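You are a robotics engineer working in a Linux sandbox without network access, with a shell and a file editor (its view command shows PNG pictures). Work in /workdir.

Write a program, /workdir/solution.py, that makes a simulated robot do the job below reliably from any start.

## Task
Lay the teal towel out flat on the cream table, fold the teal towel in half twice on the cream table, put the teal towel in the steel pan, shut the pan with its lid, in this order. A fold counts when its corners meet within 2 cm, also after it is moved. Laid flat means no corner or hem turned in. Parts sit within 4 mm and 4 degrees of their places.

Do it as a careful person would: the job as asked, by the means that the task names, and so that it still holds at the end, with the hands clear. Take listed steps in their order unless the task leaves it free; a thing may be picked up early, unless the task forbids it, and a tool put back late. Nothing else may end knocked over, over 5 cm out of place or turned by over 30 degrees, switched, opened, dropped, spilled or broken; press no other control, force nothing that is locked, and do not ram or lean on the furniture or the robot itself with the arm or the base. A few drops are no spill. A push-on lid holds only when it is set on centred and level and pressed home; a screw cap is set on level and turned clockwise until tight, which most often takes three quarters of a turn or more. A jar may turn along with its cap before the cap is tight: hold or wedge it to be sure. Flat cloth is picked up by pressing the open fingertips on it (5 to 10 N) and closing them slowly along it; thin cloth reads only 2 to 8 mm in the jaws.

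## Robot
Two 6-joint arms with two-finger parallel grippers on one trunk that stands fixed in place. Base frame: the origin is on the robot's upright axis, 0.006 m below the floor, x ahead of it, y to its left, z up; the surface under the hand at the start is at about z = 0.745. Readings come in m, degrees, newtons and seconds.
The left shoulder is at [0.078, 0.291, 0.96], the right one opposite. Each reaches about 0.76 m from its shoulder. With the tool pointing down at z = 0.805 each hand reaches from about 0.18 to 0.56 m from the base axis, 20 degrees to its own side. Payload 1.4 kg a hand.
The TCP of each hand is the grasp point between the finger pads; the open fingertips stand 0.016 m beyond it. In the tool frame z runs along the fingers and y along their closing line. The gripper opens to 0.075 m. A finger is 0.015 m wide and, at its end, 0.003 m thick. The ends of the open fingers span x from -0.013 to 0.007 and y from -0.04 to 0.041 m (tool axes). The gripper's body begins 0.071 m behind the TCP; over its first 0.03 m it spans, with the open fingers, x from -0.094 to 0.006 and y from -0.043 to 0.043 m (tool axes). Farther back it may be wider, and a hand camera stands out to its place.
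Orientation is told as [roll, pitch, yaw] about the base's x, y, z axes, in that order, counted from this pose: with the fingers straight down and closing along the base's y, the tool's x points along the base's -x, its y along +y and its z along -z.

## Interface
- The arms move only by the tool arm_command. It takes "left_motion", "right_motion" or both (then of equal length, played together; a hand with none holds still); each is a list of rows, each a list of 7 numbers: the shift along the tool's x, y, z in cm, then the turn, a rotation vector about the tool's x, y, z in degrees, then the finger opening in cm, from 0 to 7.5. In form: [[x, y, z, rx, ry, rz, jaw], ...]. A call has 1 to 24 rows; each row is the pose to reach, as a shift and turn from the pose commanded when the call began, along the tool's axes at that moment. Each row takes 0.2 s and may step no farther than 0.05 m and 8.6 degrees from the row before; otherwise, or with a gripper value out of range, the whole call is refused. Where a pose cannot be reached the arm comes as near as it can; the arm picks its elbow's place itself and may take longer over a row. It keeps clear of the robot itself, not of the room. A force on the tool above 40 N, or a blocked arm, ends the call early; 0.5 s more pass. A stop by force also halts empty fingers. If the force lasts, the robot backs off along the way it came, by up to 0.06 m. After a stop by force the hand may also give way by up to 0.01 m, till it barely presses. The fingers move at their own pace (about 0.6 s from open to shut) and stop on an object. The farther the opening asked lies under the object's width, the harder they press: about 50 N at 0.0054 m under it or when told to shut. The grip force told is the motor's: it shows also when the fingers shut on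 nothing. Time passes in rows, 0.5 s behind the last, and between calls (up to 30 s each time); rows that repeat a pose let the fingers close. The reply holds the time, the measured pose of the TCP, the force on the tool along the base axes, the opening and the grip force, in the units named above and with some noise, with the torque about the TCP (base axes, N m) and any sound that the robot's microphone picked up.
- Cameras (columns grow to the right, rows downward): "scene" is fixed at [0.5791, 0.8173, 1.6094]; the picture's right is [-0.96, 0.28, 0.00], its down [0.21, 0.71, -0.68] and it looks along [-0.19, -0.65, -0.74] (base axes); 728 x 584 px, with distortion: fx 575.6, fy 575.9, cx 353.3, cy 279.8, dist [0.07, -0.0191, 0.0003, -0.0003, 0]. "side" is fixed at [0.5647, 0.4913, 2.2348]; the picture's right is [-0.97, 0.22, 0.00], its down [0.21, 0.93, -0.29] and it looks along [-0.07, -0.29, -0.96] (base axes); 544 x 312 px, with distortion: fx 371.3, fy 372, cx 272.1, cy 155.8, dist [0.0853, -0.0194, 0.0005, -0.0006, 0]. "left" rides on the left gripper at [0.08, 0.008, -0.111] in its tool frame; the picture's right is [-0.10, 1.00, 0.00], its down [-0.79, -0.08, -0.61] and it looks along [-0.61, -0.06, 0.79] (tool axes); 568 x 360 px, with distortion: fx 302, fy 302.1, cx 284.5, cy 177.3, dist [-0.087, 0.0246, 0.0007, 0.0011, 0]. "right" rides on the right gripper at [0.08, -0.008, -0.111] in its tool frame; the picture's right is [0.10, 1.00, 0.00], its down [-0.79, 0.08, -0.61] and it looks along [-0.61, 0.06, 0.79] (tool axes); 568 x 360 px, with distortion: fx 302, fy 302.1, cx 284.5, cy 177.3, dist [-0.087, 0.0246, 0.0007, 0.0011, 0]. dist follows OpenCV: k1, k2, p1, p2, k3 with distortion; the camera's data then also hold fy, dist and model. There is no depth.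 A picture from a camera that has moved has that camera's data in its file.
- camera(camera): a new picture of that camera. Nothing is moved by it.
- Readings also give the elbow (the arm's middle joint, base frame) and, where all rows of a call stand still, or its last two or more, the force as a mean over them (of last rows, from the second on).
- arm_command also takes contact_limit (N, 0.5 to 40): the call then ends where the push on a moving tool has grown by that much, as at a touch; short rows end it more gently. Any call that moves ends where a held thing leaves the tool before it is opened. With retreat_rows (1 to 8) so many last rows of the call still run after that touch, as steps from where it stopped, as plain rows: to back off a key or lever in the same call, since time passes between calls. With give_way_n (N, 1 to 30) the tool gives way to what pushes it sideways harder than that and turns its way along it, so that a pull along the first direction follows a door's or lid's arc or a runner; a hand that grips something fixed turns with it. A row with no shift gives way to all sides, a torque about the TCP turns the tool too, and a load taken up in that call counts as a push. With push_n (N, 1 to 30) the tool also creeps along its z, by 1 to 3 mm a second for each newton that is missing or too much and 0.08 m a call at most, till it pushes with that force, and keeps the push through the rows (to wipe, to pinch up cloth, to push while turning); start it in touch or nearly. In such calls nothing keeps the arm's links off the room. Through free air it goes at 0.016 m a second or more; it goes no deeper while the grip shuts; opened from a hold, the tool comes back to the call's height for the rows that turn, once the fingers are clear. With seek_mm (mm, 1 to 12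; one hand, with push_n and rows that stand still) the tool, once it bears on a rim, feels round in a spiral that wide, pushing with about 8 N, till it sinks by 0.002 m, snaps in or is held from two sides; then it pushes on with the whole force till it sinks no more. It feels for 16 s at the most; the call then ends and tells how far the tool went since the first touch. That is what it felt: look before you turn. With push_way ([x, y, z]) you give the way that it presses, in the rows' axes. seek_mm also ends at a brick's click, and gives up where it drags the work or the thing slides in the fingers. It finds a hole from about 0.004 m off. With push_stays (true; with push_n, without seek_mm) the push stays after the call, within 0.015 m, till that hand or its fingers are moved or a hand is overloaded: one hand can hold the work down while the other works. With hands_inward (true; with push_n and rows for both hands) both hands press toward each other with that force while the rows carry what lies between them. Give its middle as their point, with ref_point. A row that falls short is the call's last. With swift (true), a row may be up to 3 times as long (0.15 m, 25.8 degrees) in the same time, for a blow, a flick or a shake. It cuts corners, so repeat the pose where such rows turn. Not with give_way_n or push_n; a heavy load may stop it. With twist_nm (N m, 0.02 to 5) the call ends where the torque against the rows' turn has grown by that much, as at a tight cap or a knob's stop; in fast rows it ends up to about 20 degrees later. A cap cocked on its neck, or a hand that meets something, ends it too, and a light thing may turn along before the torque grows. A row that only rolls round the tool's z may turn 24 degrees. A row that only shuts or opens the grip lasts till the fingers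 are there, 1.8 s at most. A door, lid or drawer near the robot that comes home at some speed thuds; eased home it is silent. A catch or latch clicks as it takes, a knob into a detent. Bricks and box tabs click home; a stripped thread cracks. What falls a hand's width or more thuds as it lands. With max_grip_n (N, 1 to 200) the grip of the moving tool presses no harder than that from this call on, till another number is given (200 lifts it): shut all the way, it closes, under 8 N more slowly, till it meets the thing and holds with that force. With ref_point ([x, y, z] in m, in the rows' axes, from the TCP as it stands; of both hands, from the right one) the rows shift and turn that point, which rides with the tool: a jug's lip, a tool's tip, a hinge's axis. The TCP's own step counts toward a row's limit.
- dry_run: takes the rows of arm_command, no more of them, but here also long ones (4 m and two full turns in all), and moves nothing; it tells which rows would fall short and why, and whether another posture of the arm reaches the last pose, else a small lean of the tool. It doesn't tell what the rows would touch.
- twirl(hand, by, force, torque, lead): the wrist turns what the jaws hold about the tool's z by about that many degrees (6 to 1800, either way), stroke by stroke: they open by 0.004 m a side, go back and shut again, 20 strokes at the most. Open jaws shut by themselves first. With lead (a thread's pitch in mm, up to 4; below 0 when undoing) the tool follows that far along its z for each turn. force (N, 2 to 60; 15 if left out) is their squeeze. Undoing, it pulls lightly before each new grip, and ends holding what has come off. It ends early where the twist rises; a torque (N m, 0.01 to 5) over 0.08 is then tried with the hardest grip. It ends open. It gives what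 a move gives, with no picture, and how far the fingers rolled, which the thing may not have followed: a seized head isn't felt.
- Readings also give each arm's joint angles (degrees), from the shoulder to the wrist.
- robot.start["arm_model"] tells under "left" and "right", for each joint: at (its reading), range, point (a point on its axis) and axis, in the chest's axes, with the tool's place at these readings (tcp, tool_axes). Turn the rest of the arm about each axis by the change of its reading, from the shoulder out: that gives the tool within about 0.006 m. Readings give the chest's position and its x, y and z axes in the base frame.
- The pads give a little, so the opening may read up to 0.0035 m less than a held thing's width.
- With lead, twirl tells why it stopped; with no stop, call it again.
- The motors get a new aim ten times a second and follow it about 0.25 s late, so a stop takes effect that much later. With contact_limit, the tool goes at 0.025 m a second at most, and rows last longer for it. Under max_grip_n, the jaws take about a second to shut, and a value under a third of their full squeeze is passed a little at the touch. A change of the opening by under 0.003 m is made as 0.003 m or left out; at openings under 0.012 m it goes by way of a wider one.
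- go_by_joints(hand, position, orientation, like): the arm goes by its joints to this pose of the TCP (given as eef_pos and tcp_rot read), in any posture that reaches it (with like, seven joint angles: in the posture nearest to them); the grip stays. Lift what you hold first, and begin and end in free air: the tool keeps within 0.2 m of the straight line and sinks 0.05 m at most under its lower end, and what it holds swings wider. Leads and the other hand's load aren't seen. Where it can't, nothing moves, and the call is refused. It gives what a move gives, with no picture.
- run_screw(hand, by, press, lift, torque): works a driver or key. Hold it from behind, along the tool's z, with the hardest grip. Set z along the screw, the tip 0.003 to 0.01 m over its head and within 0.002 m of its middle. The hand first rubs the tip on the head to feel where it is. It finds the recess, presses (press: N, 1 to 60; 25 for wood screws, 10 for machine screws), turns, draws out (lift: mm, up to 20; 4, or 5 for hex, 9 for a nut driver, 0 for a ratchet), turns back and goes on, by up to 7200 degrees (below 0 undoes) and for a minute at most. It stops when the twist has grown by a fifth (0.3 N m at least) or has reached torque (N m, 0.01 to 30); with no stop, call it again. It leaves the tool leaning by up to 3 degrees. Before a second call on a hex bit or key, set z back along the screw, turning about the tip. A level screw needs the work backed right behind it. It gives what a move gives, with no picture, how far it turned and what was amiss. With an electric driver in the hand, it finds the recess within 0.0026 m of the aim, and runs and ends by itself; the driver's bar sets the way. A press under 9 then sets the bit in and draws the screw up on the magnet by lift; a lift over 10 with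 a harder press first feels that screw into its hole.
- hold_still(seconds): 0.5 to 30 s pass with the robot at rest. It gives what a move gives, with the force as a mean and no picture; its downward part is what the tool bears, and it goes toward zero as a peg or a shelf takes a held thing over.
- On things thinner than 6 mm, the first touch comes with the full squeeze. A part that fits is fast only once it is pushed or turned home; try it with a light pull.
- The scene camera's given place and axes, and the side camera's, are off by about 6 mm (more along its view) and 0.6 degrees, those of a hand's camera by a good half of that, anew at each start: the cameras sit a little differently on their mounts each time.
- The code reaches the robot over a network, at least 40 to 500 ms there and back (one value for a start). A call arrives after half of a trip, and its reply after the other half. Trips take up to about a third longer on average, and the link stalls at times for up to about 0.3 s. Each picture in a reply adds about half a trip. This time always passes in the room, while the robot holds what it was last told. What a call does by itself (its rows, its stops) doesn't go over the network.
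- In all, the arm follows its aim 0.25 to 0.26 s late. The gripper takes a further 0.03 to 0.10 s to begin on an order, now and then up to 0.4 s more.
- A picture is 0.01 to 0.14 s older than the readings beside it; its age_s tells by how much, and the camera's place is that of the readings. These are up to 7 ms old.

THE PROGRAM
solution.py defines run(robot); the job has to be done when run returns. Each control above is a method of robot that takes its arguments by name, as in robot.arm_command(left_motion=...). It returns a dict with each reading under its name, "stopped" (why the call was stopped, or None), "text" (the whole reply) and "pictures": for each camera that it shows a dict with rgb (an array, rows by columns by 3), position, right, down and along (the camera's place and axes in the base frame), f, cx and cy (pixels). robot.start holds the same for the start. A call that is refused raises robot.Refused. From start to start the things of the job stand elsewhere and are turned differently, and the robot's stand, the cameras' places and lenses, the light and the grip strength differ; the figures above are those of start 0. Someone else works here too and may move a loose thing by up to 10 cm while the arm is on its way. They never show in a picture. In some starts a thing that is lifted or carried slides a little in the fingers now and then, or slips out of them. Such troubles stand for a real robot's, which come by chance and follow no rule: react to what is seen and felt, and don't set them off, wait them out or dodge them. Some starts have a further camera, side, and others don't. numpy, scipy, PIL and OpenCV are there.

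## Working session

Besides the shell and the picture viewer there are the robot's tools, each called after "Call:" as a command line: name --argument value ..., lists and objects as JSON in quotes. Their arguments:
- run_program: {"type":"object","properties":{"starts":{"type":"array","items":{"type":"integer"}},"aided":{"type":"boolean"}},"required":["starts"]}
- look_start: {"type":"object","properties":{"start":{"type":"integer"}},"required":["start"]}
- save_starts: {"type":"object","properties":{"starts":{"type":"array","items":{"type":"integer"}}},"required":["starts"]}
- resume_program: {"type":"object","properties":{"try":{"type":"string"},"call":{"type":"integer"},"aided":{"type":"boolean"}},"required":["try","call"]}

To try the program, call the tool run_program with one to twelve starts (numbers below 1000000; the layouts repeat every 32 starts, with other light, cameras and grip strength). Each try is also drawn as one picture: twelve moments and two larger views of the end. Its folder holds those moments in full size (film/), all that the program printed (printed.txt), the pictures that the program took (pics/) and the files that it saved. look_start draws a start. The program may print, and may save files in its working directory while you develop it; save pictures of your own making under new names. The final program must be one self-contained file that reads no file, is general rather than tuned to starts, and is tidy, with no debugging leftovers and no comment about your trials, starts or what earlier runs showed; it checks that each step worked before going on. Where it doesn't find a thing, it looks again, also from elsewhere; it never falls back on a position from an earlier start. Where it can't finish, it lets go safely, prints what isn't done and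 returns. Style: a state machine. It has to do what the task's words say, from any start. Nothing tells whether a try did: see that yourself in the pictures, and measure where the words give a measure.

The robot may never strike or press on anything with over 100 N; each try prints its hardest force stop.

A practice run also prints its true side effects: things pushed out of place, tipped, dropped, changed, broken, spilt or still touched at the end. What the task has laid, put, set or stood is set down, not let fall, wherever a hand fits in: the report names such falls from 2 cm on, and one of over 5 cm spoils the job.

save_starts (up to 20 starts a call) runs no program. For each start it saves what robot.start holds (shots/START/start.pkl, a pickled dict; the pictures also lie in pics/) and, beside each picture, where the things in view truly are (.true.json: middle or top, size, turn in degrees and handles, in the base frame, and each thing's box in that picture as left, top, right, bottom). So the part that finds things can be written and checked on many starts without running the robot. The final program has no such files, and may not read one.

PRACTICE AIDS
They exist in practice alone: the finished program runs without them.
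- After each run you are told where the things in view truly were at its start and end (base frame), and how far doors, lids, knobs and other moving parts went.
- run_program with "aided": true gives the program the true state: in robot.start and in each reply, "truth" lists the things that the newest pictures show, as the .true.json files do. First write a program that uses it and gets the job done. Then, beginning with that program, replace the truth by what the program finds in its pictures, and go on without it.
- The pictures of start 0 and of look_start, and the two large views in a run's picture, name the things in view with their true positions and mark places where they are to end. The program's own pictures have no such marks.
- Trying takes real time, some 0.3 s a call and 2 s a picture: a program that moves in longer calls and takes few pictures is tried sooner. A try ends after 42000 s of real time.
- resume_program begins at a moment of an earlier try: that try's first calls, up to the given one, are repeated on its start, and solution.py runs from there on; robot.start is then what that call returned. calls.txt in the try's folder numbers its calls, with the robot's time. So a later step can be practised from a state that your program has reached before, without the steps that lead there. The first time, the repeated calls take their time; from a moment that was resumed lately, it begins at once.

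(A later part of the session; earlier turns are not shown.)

Call:
run_program --starts '[73,205,212,85,89,95,96,97,98,99,100,101]' --aided true

```text
start 73: the program ran to its end; ended at 1353 s after 755 calls; force stops 0; side effects: none; picture: runs/119_start73/film.png
truly, at the start (base frame, m): teal towel middle [0.303, -0.24, 0.761], its own corners [[0.405, -0.224, 0.742], [0.269, -0.318, 0.742], [0.343, -0.305, 0.775], [0.249, -0.098, 0.742]], 25% lying open; cream table top [0.392, -0.294, 0.739], turned -138.0 degrees; steel pan top [0.095, -0.549, 0.743], turned -156.0 degrees; steel pan middle [0.095, -0.549, 0.769], turned -156.0 degrees; clear pan lid middle [0.614, 0.031, 0.759], turned 129.0 degrees
truly, at the end (base frame, m): teal towel middle [0.439, -0.356, 0.76], its own corners [[0.351, -0.463, 0.742], [0.447, -0.272, 0.742], [0.438, -0.216, 0.778], [0.399, -0.35, 0.776]], 25% lying open; cream table top [0.392, -0.294, 0.739], turned -138.0 degrees; steel pan top [0.095, -0.549, 0.743], turned -156.0 degrees; steel pan middle [0.095, -0.549, 0.769], turned -156.0 degrees; clear pan lid middle [0.629, 0.16, 0.759], turned -134.0 degrees

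start 205: the program ran to its end; ended at 1710 s after 975 calls; force stops 0; side effects: none; picture: runs/119_start205/film.png
truly, at the start (base frame, m): teal towel middle [0.353, 0.217, 0.761], its own corners [[0.412, 0.307, 0.744], [0.4, 0.16, 0.749], [0.417, 0.211, 0.787], [0.212, 0.268, 0.741]], 26% lying open; cream table top [0.456, 0.194, 0.738], turned -58.0 degrees; steel pan top [0.645, -0.089, 0.742], turned 147.0 degrees; steel pan middle [0.645, -0.089, 0.768], turned 147.0 degrees; clear pan lid middle [0.207, 0.462, 0.758], turned 24.0 degrees
truly, at the end (base frame, m): teal towel middle [0.406, 0.21, 0.759], its own corners [[0.345, 0.053, 0.742], [0.427, 0.368, 0.741], [0.388, 0.375, 0.776], [0.395, -0.006, 0.754]], 24% lying open; cream table top [0.456, 0.194, 0.738], turned -58.0 degrees; steel pan top [0.672, -0.083, 0.742], turned 147.0 degrees; steel pan middle [0.672, -0.083, 0.768], turned 147.0 degrees; clear pan lid middle [0.324, 0.635, 0.758], turned 91.0 degrees

start 212: the program ran to its end; ended at 798 s after 498 calls; force stops 0; side effects: none; picture: runs/119_start212/film.png
truly, at the start (base frame, m): teal towel middle [0.309, -0.219, 0.769], its own corners [[0.416, -0.206, 0.753], [0.279, -0.295, 0.75], [0.337, -0.26, 0.806], [0.258, -0.082, 0.75]], 26% lying open; cream table top [0.395, -0.279, 0.747], turned -121.0 degrees; steel pan top [0.246, -0.555, 0.751], turned 136.0 degrees; steel pan middle [0.246, -0.555, 0.777], turned 136.0 degrees; clear pan lid middle [0.519, 0.065, 0.767], turned 121.0 degrees
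truly, at the end (base frame, m): teal towel middle [0.256, -0.56, 0.763], its own corners [[0.374, -0.535, 0.777], [0.377, -0.527, 0.754], [0.381, -0.528, 0.761], [0.386, -0.524, 0.767]], 26% lying open; cream table top [0.395, -0.279, 0.747], turned -121.0 degrees; steel pan top [0.257, -0.559, 0.751], turned 135.0 degrees; steel pan middle [0.257, -0.559, 0.777], turned 135.0 degrees; clear pan lid middle [0.256, -0.56, 0.819], turned 135.0 degrees

start 85: the program ran to its end; ended at 1470 s after 884 calls; force stops 0; side effects: none; picture: runs/119_start85/film.png
truly, at the start (base frame, m): teal towel middle [0.375, -0.329, 0.76], its own corners [[0.482, -0.347, 0.743], [0.324, -0.393, 0.741], [0.391, -0.377, 0.796], [0.366, -0.183, 0.741]], 26% lying open; cream table top [0.44, -0.412, 0.738], turned -138.0 degrees; steel pan top [0.119, -0.654, 0.742], turned 73.0 degrees; steel pan middle [0.119, -0.654, 0.768], turned 73.0 degrees; clear pan lid middle [0.648, -0.107, 0.758], turned 59.0 degrees
truly, at the end (base frame, m): teal towel middle [0.412, -0.293, 0.743], its own corners [[0.537, -0.065, 0.743], [0.36, -0.277, 0.754], [0.329, -0.559, 0.747], [0.253, -0.125, 0.741]], 75% lying open; cream table top [0.44, -0.412, 0.738], turned -138.0 degrees; steel pan top [0.119, -0.654, 0.742], turned 73.0 degrees; steel pan middle [0.119, -0.654, 0.768], turned 73.0 degrees; clear pan lid middle [0.628, 0.076, 0.758], turned 45.0 degrees

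start 89: the program ran to its end; ended at 1650 s after 909 calls; force stops 1, the hardest at 41 N; side effects: none; picture: runs/119_start89/film.png
truly, at the start (base frame, m): teal towel middle [0.34, 0.313, 0.772], its own corners [[0.427, 0.368, 0.754], [0.335, 0.225, 0.752], [0.412, 0.258, 0.767], [0.233, 0.418, 0.752]], 25% lying open; cream table top [0.473, 0.337, 0.749], turned -76.0 degrees; steel pan top [0.468, -0.051, 0.753], turned -113.0 degrees; steel pan middle [0.468, -0.051, 0.779], turned -113.0 degrees; clear pan lid middle [0.347, 0.722, 0.769], turned -178.0 degrees
truly, at the end (base frame, m): teal towel middle [0.358, 0.19, 0.761], its own corners [[0.386, 0.064, 0.758], [0.384, 0.063, 0.763], [0.381, 0.075, 0.77], [0.378, 0.067, 0.752]], 27% lying open; cream table top [0.473, 0.337, 0.749], turned -76.0 degrees; steel pan top [0.529, -0.11, 0.753], turned -114.0 degrees; steel pan middle [0.529, -0.11, 0.779], turned -114.0 degrees; clear pan lid middle [0.171, 0.778, 0.769], turned 104.0 degrees

start 95: the program ran to its end; ended at 786 s after 404 calls; force stops 0; side effects: none; picture: runs/119_start95/film.png
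truly, at the start (base frame, m): teal towel middle [0.463, -0.028, 0.764], its own corners [[0.561, 0.025, 0.748], [0.481, -0.107, 0.754], [0.488, -0.05, 0.804], [0.362, 0.075, 0.745]], 27% lying open; cream table top [0.491, -0.037, 0.742], turned -93.0 degrees; steel pan top [0.441, -0.39, 0.746], turned 159.0 degrees; steel pan middle [0.441, -0.39, 0.772], turned 159.0 degrees; clear pan lid middle [0.499, 0.315, 0.762], turned 145.0 degrees
truly, at the end (base frame, m): teal towel middle [0.451, -0.377, 0.758], its own corners [[0.43, -0.243, 0.759], [0.428, -0.254, 0.754], [0.436, -0.26, 0.748], [0.429, -0.256, 0.767]], 26% lying open; cream table top [0.491, -0.037, 0.742], turned -93.0 degrees; steel pan top [0.443, -0.384, 0.746], turned 159.0 degrees; steel pan middle [0.443, -0.384, 0.772], turned 159.0 degrees; clear pan lid middle [0.443, -0.386, 0.814], turned -21.0 degrees

start 96: the program ran to its end; ended at 1236 s after 744 calls; force stops 0; side effects: none; picture: runs/119_start96/film.png
truly, at the start (base frame, m): teal towel middle [0.449, 0.132, 0.765], its own corners [[0.499, 0.222, 0.747], [0.488, 0.058, 0.745], [0.531, 0.117, 0.778], [0.306, 0.186, 0.745]], 26% lying open; cream table top [0.546, 0.077, 0.742], turned -91.0 degrees; steel pan top [0.512, -0.255, 0.746], turned 117.0 degrees; steel pan middle [0.512, -0.255, 0.772], turned 117.0 degrees; clear pan lid middle [0.457, 0.4, 0.762], turned -9.0 degrees
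truly, at the end (base frame, m): teal towel middle [0.521, -0.256, 0.758], its own corners [[0.465, -0.369, 0.771], [0.475, -0.372, 0.749], [0.468, -0.37, 0.757], [0.458, -0.37, 0.759]], 26% lying open; cream table top [0.546, 0.077, 0.742], turned -91.0 degrees; steel pan top [0.513, -0.257, 0.746], turned 117.0 degrees; steel pan middle [0.513, -0.257, 0.772], turned 117.0 degrees; clear pan lid middle [0.515, -0.256, 0.814], turned 117.0 degrees

start 97: the program ran to its end; ended at 890 s after 499 calls; force stops 0; side effects: none; picture: runs/119_start97/film.png
truly, at the start (base frame, m): teal towel middle [0.364, 0.027, 0.757], its own corners [[0.459, 0.082, 0.742], [0.357, -0.034, 0.739], [0.39, 0.007, 0.798], [0.259, 0.132, 0.739]], 28% lying open; cream table top [0.472, 0.017, 0.736], turned -96.0 degrees; steel pan top [0.435, -0.306, 0.74], turned -156.0 degrees; steel pan middle [0.435, -0.306, 0.766], turned -156.0 degrees; clear pan lid middle [0.51, 0.394, 0.756], turned 53.0 degrees
truly, at the end (base frame, m): teal towel middle [0.425, -0.296, 0.754], its own corners [[0.327, -0.231, 0.763], [0.315, -0.245, 0.743], [0.317, -0.244, 0.75], [0.313, -0.241, 0.755]], 25% lying open; cream table top [0.472, 0.017, 0.736], turned -96.0 degrees; steel pan top [0.425, -0.296, 0.74], turned -151.0 degrees; steel pan middle [0.425, -0.296, 0.766], turned -151.0 degrees; clear pan lid middle [0.426, -0.294, 0.808], turned 29.0 degrees

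start 98: the program ran to its end; ended at 1641 s after 958 calls; force stops 1, the hardest at 40 N; side effects: none; picture: runs/119_start98/film.png
truly, at the start (base frame, m): teal towel middle [0.397, 0.07, 0.76], its own corners [[0.495, 0.107, 0.742], [0.384, -0.011, 0.741], [0.442, 0.024, 0.789], [0.316, 0.199, 0.741]], 26% lying open; cream table top [0.478, 0.038, 0.738], turned -87.0 degrees; steel pan top [0.319, -0.289, 0.742], turned -176.0 degrees; steel pan middle [0.319, -0.289, 0.768], turned -176.0 degrees; clear pan lid middle [0.394, 0.478, 0.758], turned 11.0 degrees
truly, at the end (base frame, m): teal towel middle [0.325, -0.276, 0.754], its own corners [[0.404, -0.38, 0.752], [0.417, -0.375, 0.755], [0.404, -0.367, 0.77], [0.406, -0.367, 0.745]], 27% lying open; cream table top [0.478, 0.038, 0.738], turned -87.0 degrees; steel pan top [0.319, -0.268, 0.742], turned -176.0 degrees; steel pan middle [0.319, -0.268, 0.768], turned -176.0 degrees; clear pan lid middle [0.321, -0.266, 0.81], turned 4.0 degrees

start 99: the program ran to its end; ended at 1497 s after 907 calls; force stops 0; side effects: none; picture: runs/119_start99/film.png
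truly, at the start (base frame, m): teal towel middle [0.302, 0.071, 0.761], its own corners [[0.372, 0.149, 0.742], [0.316, -0.012, 0.74], [0.381, 0.042, 0.753], [0.17, 0.146, 0.74]], 24% lying open; cream table top [0.473, 0.071, 0.737], turned -84.0 degrees; steel pan top [0.464, -0.233, 0.741], turned -96.0 degrees; steel pan middle [0.464, -0.233, 0.767], turned -96.0 degrees; clear pan lid middle [0.3, 0.407, 0.757], turned 34.0 degrees
truly, at the end (base frame, m): teal towel middle [0.464, -0.228, 0.753], its own corners [[0.348, -0.275, 0.749], [0.35, -0.286, 0.749], [0.356, -0.286, 0.762], [0.351, -0.28, 0.744]], 26% lying open; cream table top [0.473, 0.071, 0.737], turned -84.0 degrees; steel pan top [0.46, -0.231, 0.741], turned -97.0 degrees; steel pan middle [0.46, -0.231, 0.767], turned -97.0 degrees; clear pan lid middle [0.46, -0.229, 0.809], turned 83.0 degrees

start 100: the program ran to its end; ended at 1458 s after 754 calls; force stops 0; side effects: none; picture: runs/119_start100/film.png
truly, at the start (base frame, m): teal towel middle [0.469, 0.015, 0.764], its own corners [[0.56, 0.077, 0.749], [0.478, -0.063, 0.746], [0.489, -0.004, 0.815], [0.361, 0.116, 0.746]], 28% lying open; cream table top [0.522, 0.02, 0.743], turned -92.0 degrees; steel pan top [0.421, -0.308, 0.747], turned 27.0 degrees; steel pan middle [0.421, -0.308, 0.773], turned 27.0 degrees; clear pan lid middle [0.384, 0.387, 0.763], turned -109.0 degrees
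truly, at the end (base frame, m): teal towel middle [0.356, 0.163, 0.752], its own corners [[0.271, 0.3, 0.754], [0.247, -0.055, 0.747], [0.539, -0.014, 0.752], [0.308, 0.252, 0.746]], 60% lying open; cream table top [0.522, 0.02, 0.743], turned -92.0 degrees; steel pan top [0.421, -0.308, 0.747], turned 27.0 degrees; steel pan middle [0.421, -0.308, 0.773], turned 27.0 degrees; clear pan lid middle [0.358, 0.518, 0.763], turned -94.0 degrees

start 101: the program ran to its end; ended at 1519 s after 898 calls; force stops 1, the hardest at 40 N; side effects: none; picture: runs/119_start101/film.png
truly, at the start (base frame, m): teal towel middle [0.488, -0.066, 0.759], its own corners [[0.583, -0.015, 0.743], [0.488, -0.148, 0.74], [0.53, -0.094, 0.796], [0.391, 0.044, 0.741]], 26% lying open; cream table top [0.59, -0.091, 0.738], turned -100.0 degrees; steel pan top [0.471, -0.393, 0.742], turned -84.0 degrees; steel pan middle [0.471, -0.393, 0.768], turned -84.0 degrees; clear pan lid middle [0.654, 0.244, 0.758], turned 105.0 degrees
truly, at the end (base frame, m): teal towel middle [0.421, 0.116, 0.75], its own corners [[0.492, 0.011, 0.752], [0.48, 0.009, 0.746], [0.464, 0.014, 0.747], [0.499, 0.027, 0.768]], 27% lying open; cream table top [0.59, -0.091, 0.738], turned -100.0 degrees; steel pan top [0.471, -0.393, 0.742], turned -84.0 degrees; steel pan middle [0.471, -0.393, 0.768], turned -84.0 degrees; clear pan lid middle [0.502, 0.405, 0.758], turned 91.0 degrees
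```

```bash
cd /workdir; R=$(ls runs | tail -1 | cut -c1-3); echo $R; python3 dev/brief.py $R | cut -c1-900
```

```text
119
73: cal cs cs I(0.25) G t !164:corner cs I(0.3) G t t S.49 flap L@281.38 I(1.0) F1@300 I(-8,4) F2@338<4,0>o4.1<6,5>d[0,1] I(18) cf<17n7l4c0/18> stow@386o11.3(12)(38) cp(38) I(38) G t t S.43 h t S.44 h t S.49 flap L@631.36 I(0.94) hem L@673 !674:guide cs I(0.35) G t !737:corner cs I(0.25)
85: cal cs cs I(0.26) G t t S.49 flap L@170.35 I(0.78) hem L@220.34 I(0.89) G t S.50 flap L@302.38 I(1.0) F1@319 !348:reaching_pose cs cs I(0,-19) G t t S.41 h t S.45 flap L@517.37 I(1.0) sm I(1.0) F1@544 !573:reaching_pose cs I(0.35) G t t S.47 flap L@709.38 I(1.0) F1@727 !756:reaching_pose cs I(16,0) G t t S.51 flap L@868.37 I(0.75)
89: cal cs cs I(0.25) G t t S.46 flap L@145.39 I !157:travel cs I(0.98) F1@174 I(12,11) F2@211<11,No>o4.2<1,16>d[0,5] I(18) cf<17n1l17c0/18> stow@255 drag(18) I(18) G t S.52 flap L@339.42 I(1.0) F1@358 I(-6,5) F2@394<7,No>o4.2<5,3>d[1,-4] I(11) cf<11n5l1c0/11> stow@439 drag(10) I(10) cf<11n1l0c0/10> stow@463o14.0(21)(28) cp(28) I(28) G t t S.45 flap !585:reaching_pose cs I(0.35) G t !634:guide cs I(0.46) G t !692:grip_pose cs I(0.45) G t t S.49 flap L@801.38 I(1.0) F1@817 I(4,7) F2@854<2,No>o4.2<9,9>d[3,1] I(14) cf<14n5l10c0/14> stow@898 drag(12) I(12)
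95: cal cs cs I(0.27) G t t S.48 flap L@152.39 I(1.0) F1@169 I(8,3) F2@205<12,4>o4.1<4,11>d[3,1] I(18) cf<18n1l10c0/18> stow@253 drag(18) I(18) cf<16n2l10c0/18> stow@273o16.6(21)(17) cp(17)<13n1l-c0/17> fetch_lid fetch_lid shut_pan@327 check_lid [0, -2, 42] 0.0 tilt 0 GAP 18
96: cal cs cs I(0.26) G t t S.51 flap L@157.37 I(0.63) G t t S.44 h t S.51 flap L@308.35 I(0.83) G t t S.46 flap L@417.35 I(0.92) sm I(0.96) hem L@485.39 I(1.0) F1@502 I(-5,-10) F2@538<9,3>o4.1<4,7>d[4,-4] I(16) cf<14n15l16c0/16> stow@586 drag(17) I(17) cf<14n14l4c0/17> stow@610o10.7(9)(17) cp(17)<18n13l-c0/17> fetch_lid fetch_lid shut_pan@666 check_lid [2, 1, 42] 0.0 tilt 0 GAP 17
97: cal cs cs I(0.28) G t t t S.49 flap L@192.37 I(1.0) F1@217 I(-5,7) F2@259<1,7>o3.8<1,2>d[5,-3] I(20) cf<18n0l1c0/20> stow@308 drag(16) I(16) cf<18n2l7c0/16> stow@337o11.5(13)(18) cp(18)<18n4l-c0/18> fetch_lid !385:guide free_lid fetch_lid fetch_lid shut_pan@410 check_lid [1, 2, 42] 0.0 tilt 0 GAP 18
98: cal cs !44:guide cs cs I(0.26) G t t S.44 h t S.44 h t S.50 flap L@266.39 I(1.0) F1@283 I(4,9) F2@321<0,8>o4.0<5,No>d[-1,0] I(14) cf<16n3l-c0/14> stow@360 drag(14) I(14) cf<16n3l8c0/14> stow@384o14.6(23)(28) cp(28)<26n7l-c0/28> I(28) G !433:corner cs I(28) G t t t S.48 flap !560:corner cs I(0.41) G t t S.51 flap L@698.39 I(1.0) F1@715 I(0,-2) F2@752<9,7>o4.1<1,No>d[0,-1] I(13) cf<15n11l-c0/13> stow@790 drag(13) I(13) cf<15n12l9c0/13> stow@814o11.2(11)(15) cp(15)<15n0l-c0/15> fetch_lid fetch_lid shut_pan@870 check_lid [2, 2, 42] 0.0 tilt 0 GAP 15
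99: cal cs cs I(0.24) G t t t S.40 h t S.39 h t S.44 !230:stretch cs I(-43,-27) G t t S.45 flap L@341.37 I(0.69) hem L@384.39 I(1.0) F1@403 I(2,-3) F2@441<1,2>o4.3<4,0>d[2,-2] I(20) G t t t S.50 flap L@617.37 I(1.0) F1@635 I(4,-5) F2@673<3,4>o4.3<2,1>d[4,-1] I(14) cf<15n3l0c0/14> stow@723 drag(11) I(11) cf<13n5l1c0/11> stow@750o9.5(13)(14) cp(14)<7n2l-c0/14> fetch_lid !798:guide free_lid fetch_lid fetch_lid shut_pan@823 check_lid [0, 2, 42] 0.0 tilt 0 GAP 14
100: cal cs cs I(0.28) G t t S.49 flap L@156.36 I(0.96) hem L@211.37 I(0.99) F1@228 I(5,2) F2@266<1,3>o4.4<5,10>d[-2,1] I(11) cf<12n6l5c0/11> stow@315 drag(12) I(12) G t S.53 flap L@398.37 I(0.48) G t t S.49 flap L@541.35 I(0.98) sm I(1.0) F1@565 I(-7,-4) F2@601<3,0>o3.9<5,4>d[-2,-7] I(13) G t t S.46 flap L@735.42 I(0.6)
101: cal cs cs I(0.26) G t t S.51 flap !146:corner cs I(0.32) G t t S.49 flap L@258.36 I(0.95) sm I(0.99) F1@283 I(7,-1) F2@318<2,3>o3.5Jo2.7o3.9<2,22>d[1,3] I(23) cf<24n8l52c0/23> I(23) G t t S.37 h t S.46 flap L@534.33 I(0.97) sm I(1.0) F1@557 I(8,2) F2@592<2,1>o3.5o4.3<5,37>d[7,10] I(13) cf<37n6l43c0/13> I(13) G t t !703:guide cs I(0.38) G t S.48 flap L@787.34 I(0.97) sm I(1.0) F1@811 I(17,-9) F2@846<9,1>o3.9<2,12>d[5,14] I(37) cf<21n10l12c0/37> I(37)
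205: cal cs cs I(0.26) G t t S.50 flap L@162.38 I(1.0) F1@178 I(10,0) F2@214<12,No>o3.9<3,13>d[1,1] I(20) cf<16n12l14c0/20> stow@257 drag(21) I(21) cf<15n12l11c0/21> stow@280o16.0(11)(28) cp(28) I(28) G t t S.41 h t S.46 flap L@459.32 !462:lay_out cs I(0.42) G t t !520:guide cs I(0.49) G t t S.50 flap !617:corner cs I(0.33) G t t S.49 flap L@729.30 !732:lay_out cs I(0.31) G t t t S.42 h t S.42 h t S.47 flap L@965.32 !968:lay_out
212: cal cs cs I(0.26) G t t S.48 flap L@147.32 !150:lay_out cs I(0.43) G t S.52 flap L@260.37 I(1.0) F1@276 I(6,-3) F2@313<2,1>o3.9<1,8>d[8,1] I(13) cf<10n3l7c0/13> stow@360o11.1(11)(16) cp(16)<15n0l-c0/16> fetch_lid fetch_lid shut_pan@416 check_lid [-1, -1, 42] 0.0 tilt 0 GAP 16
```

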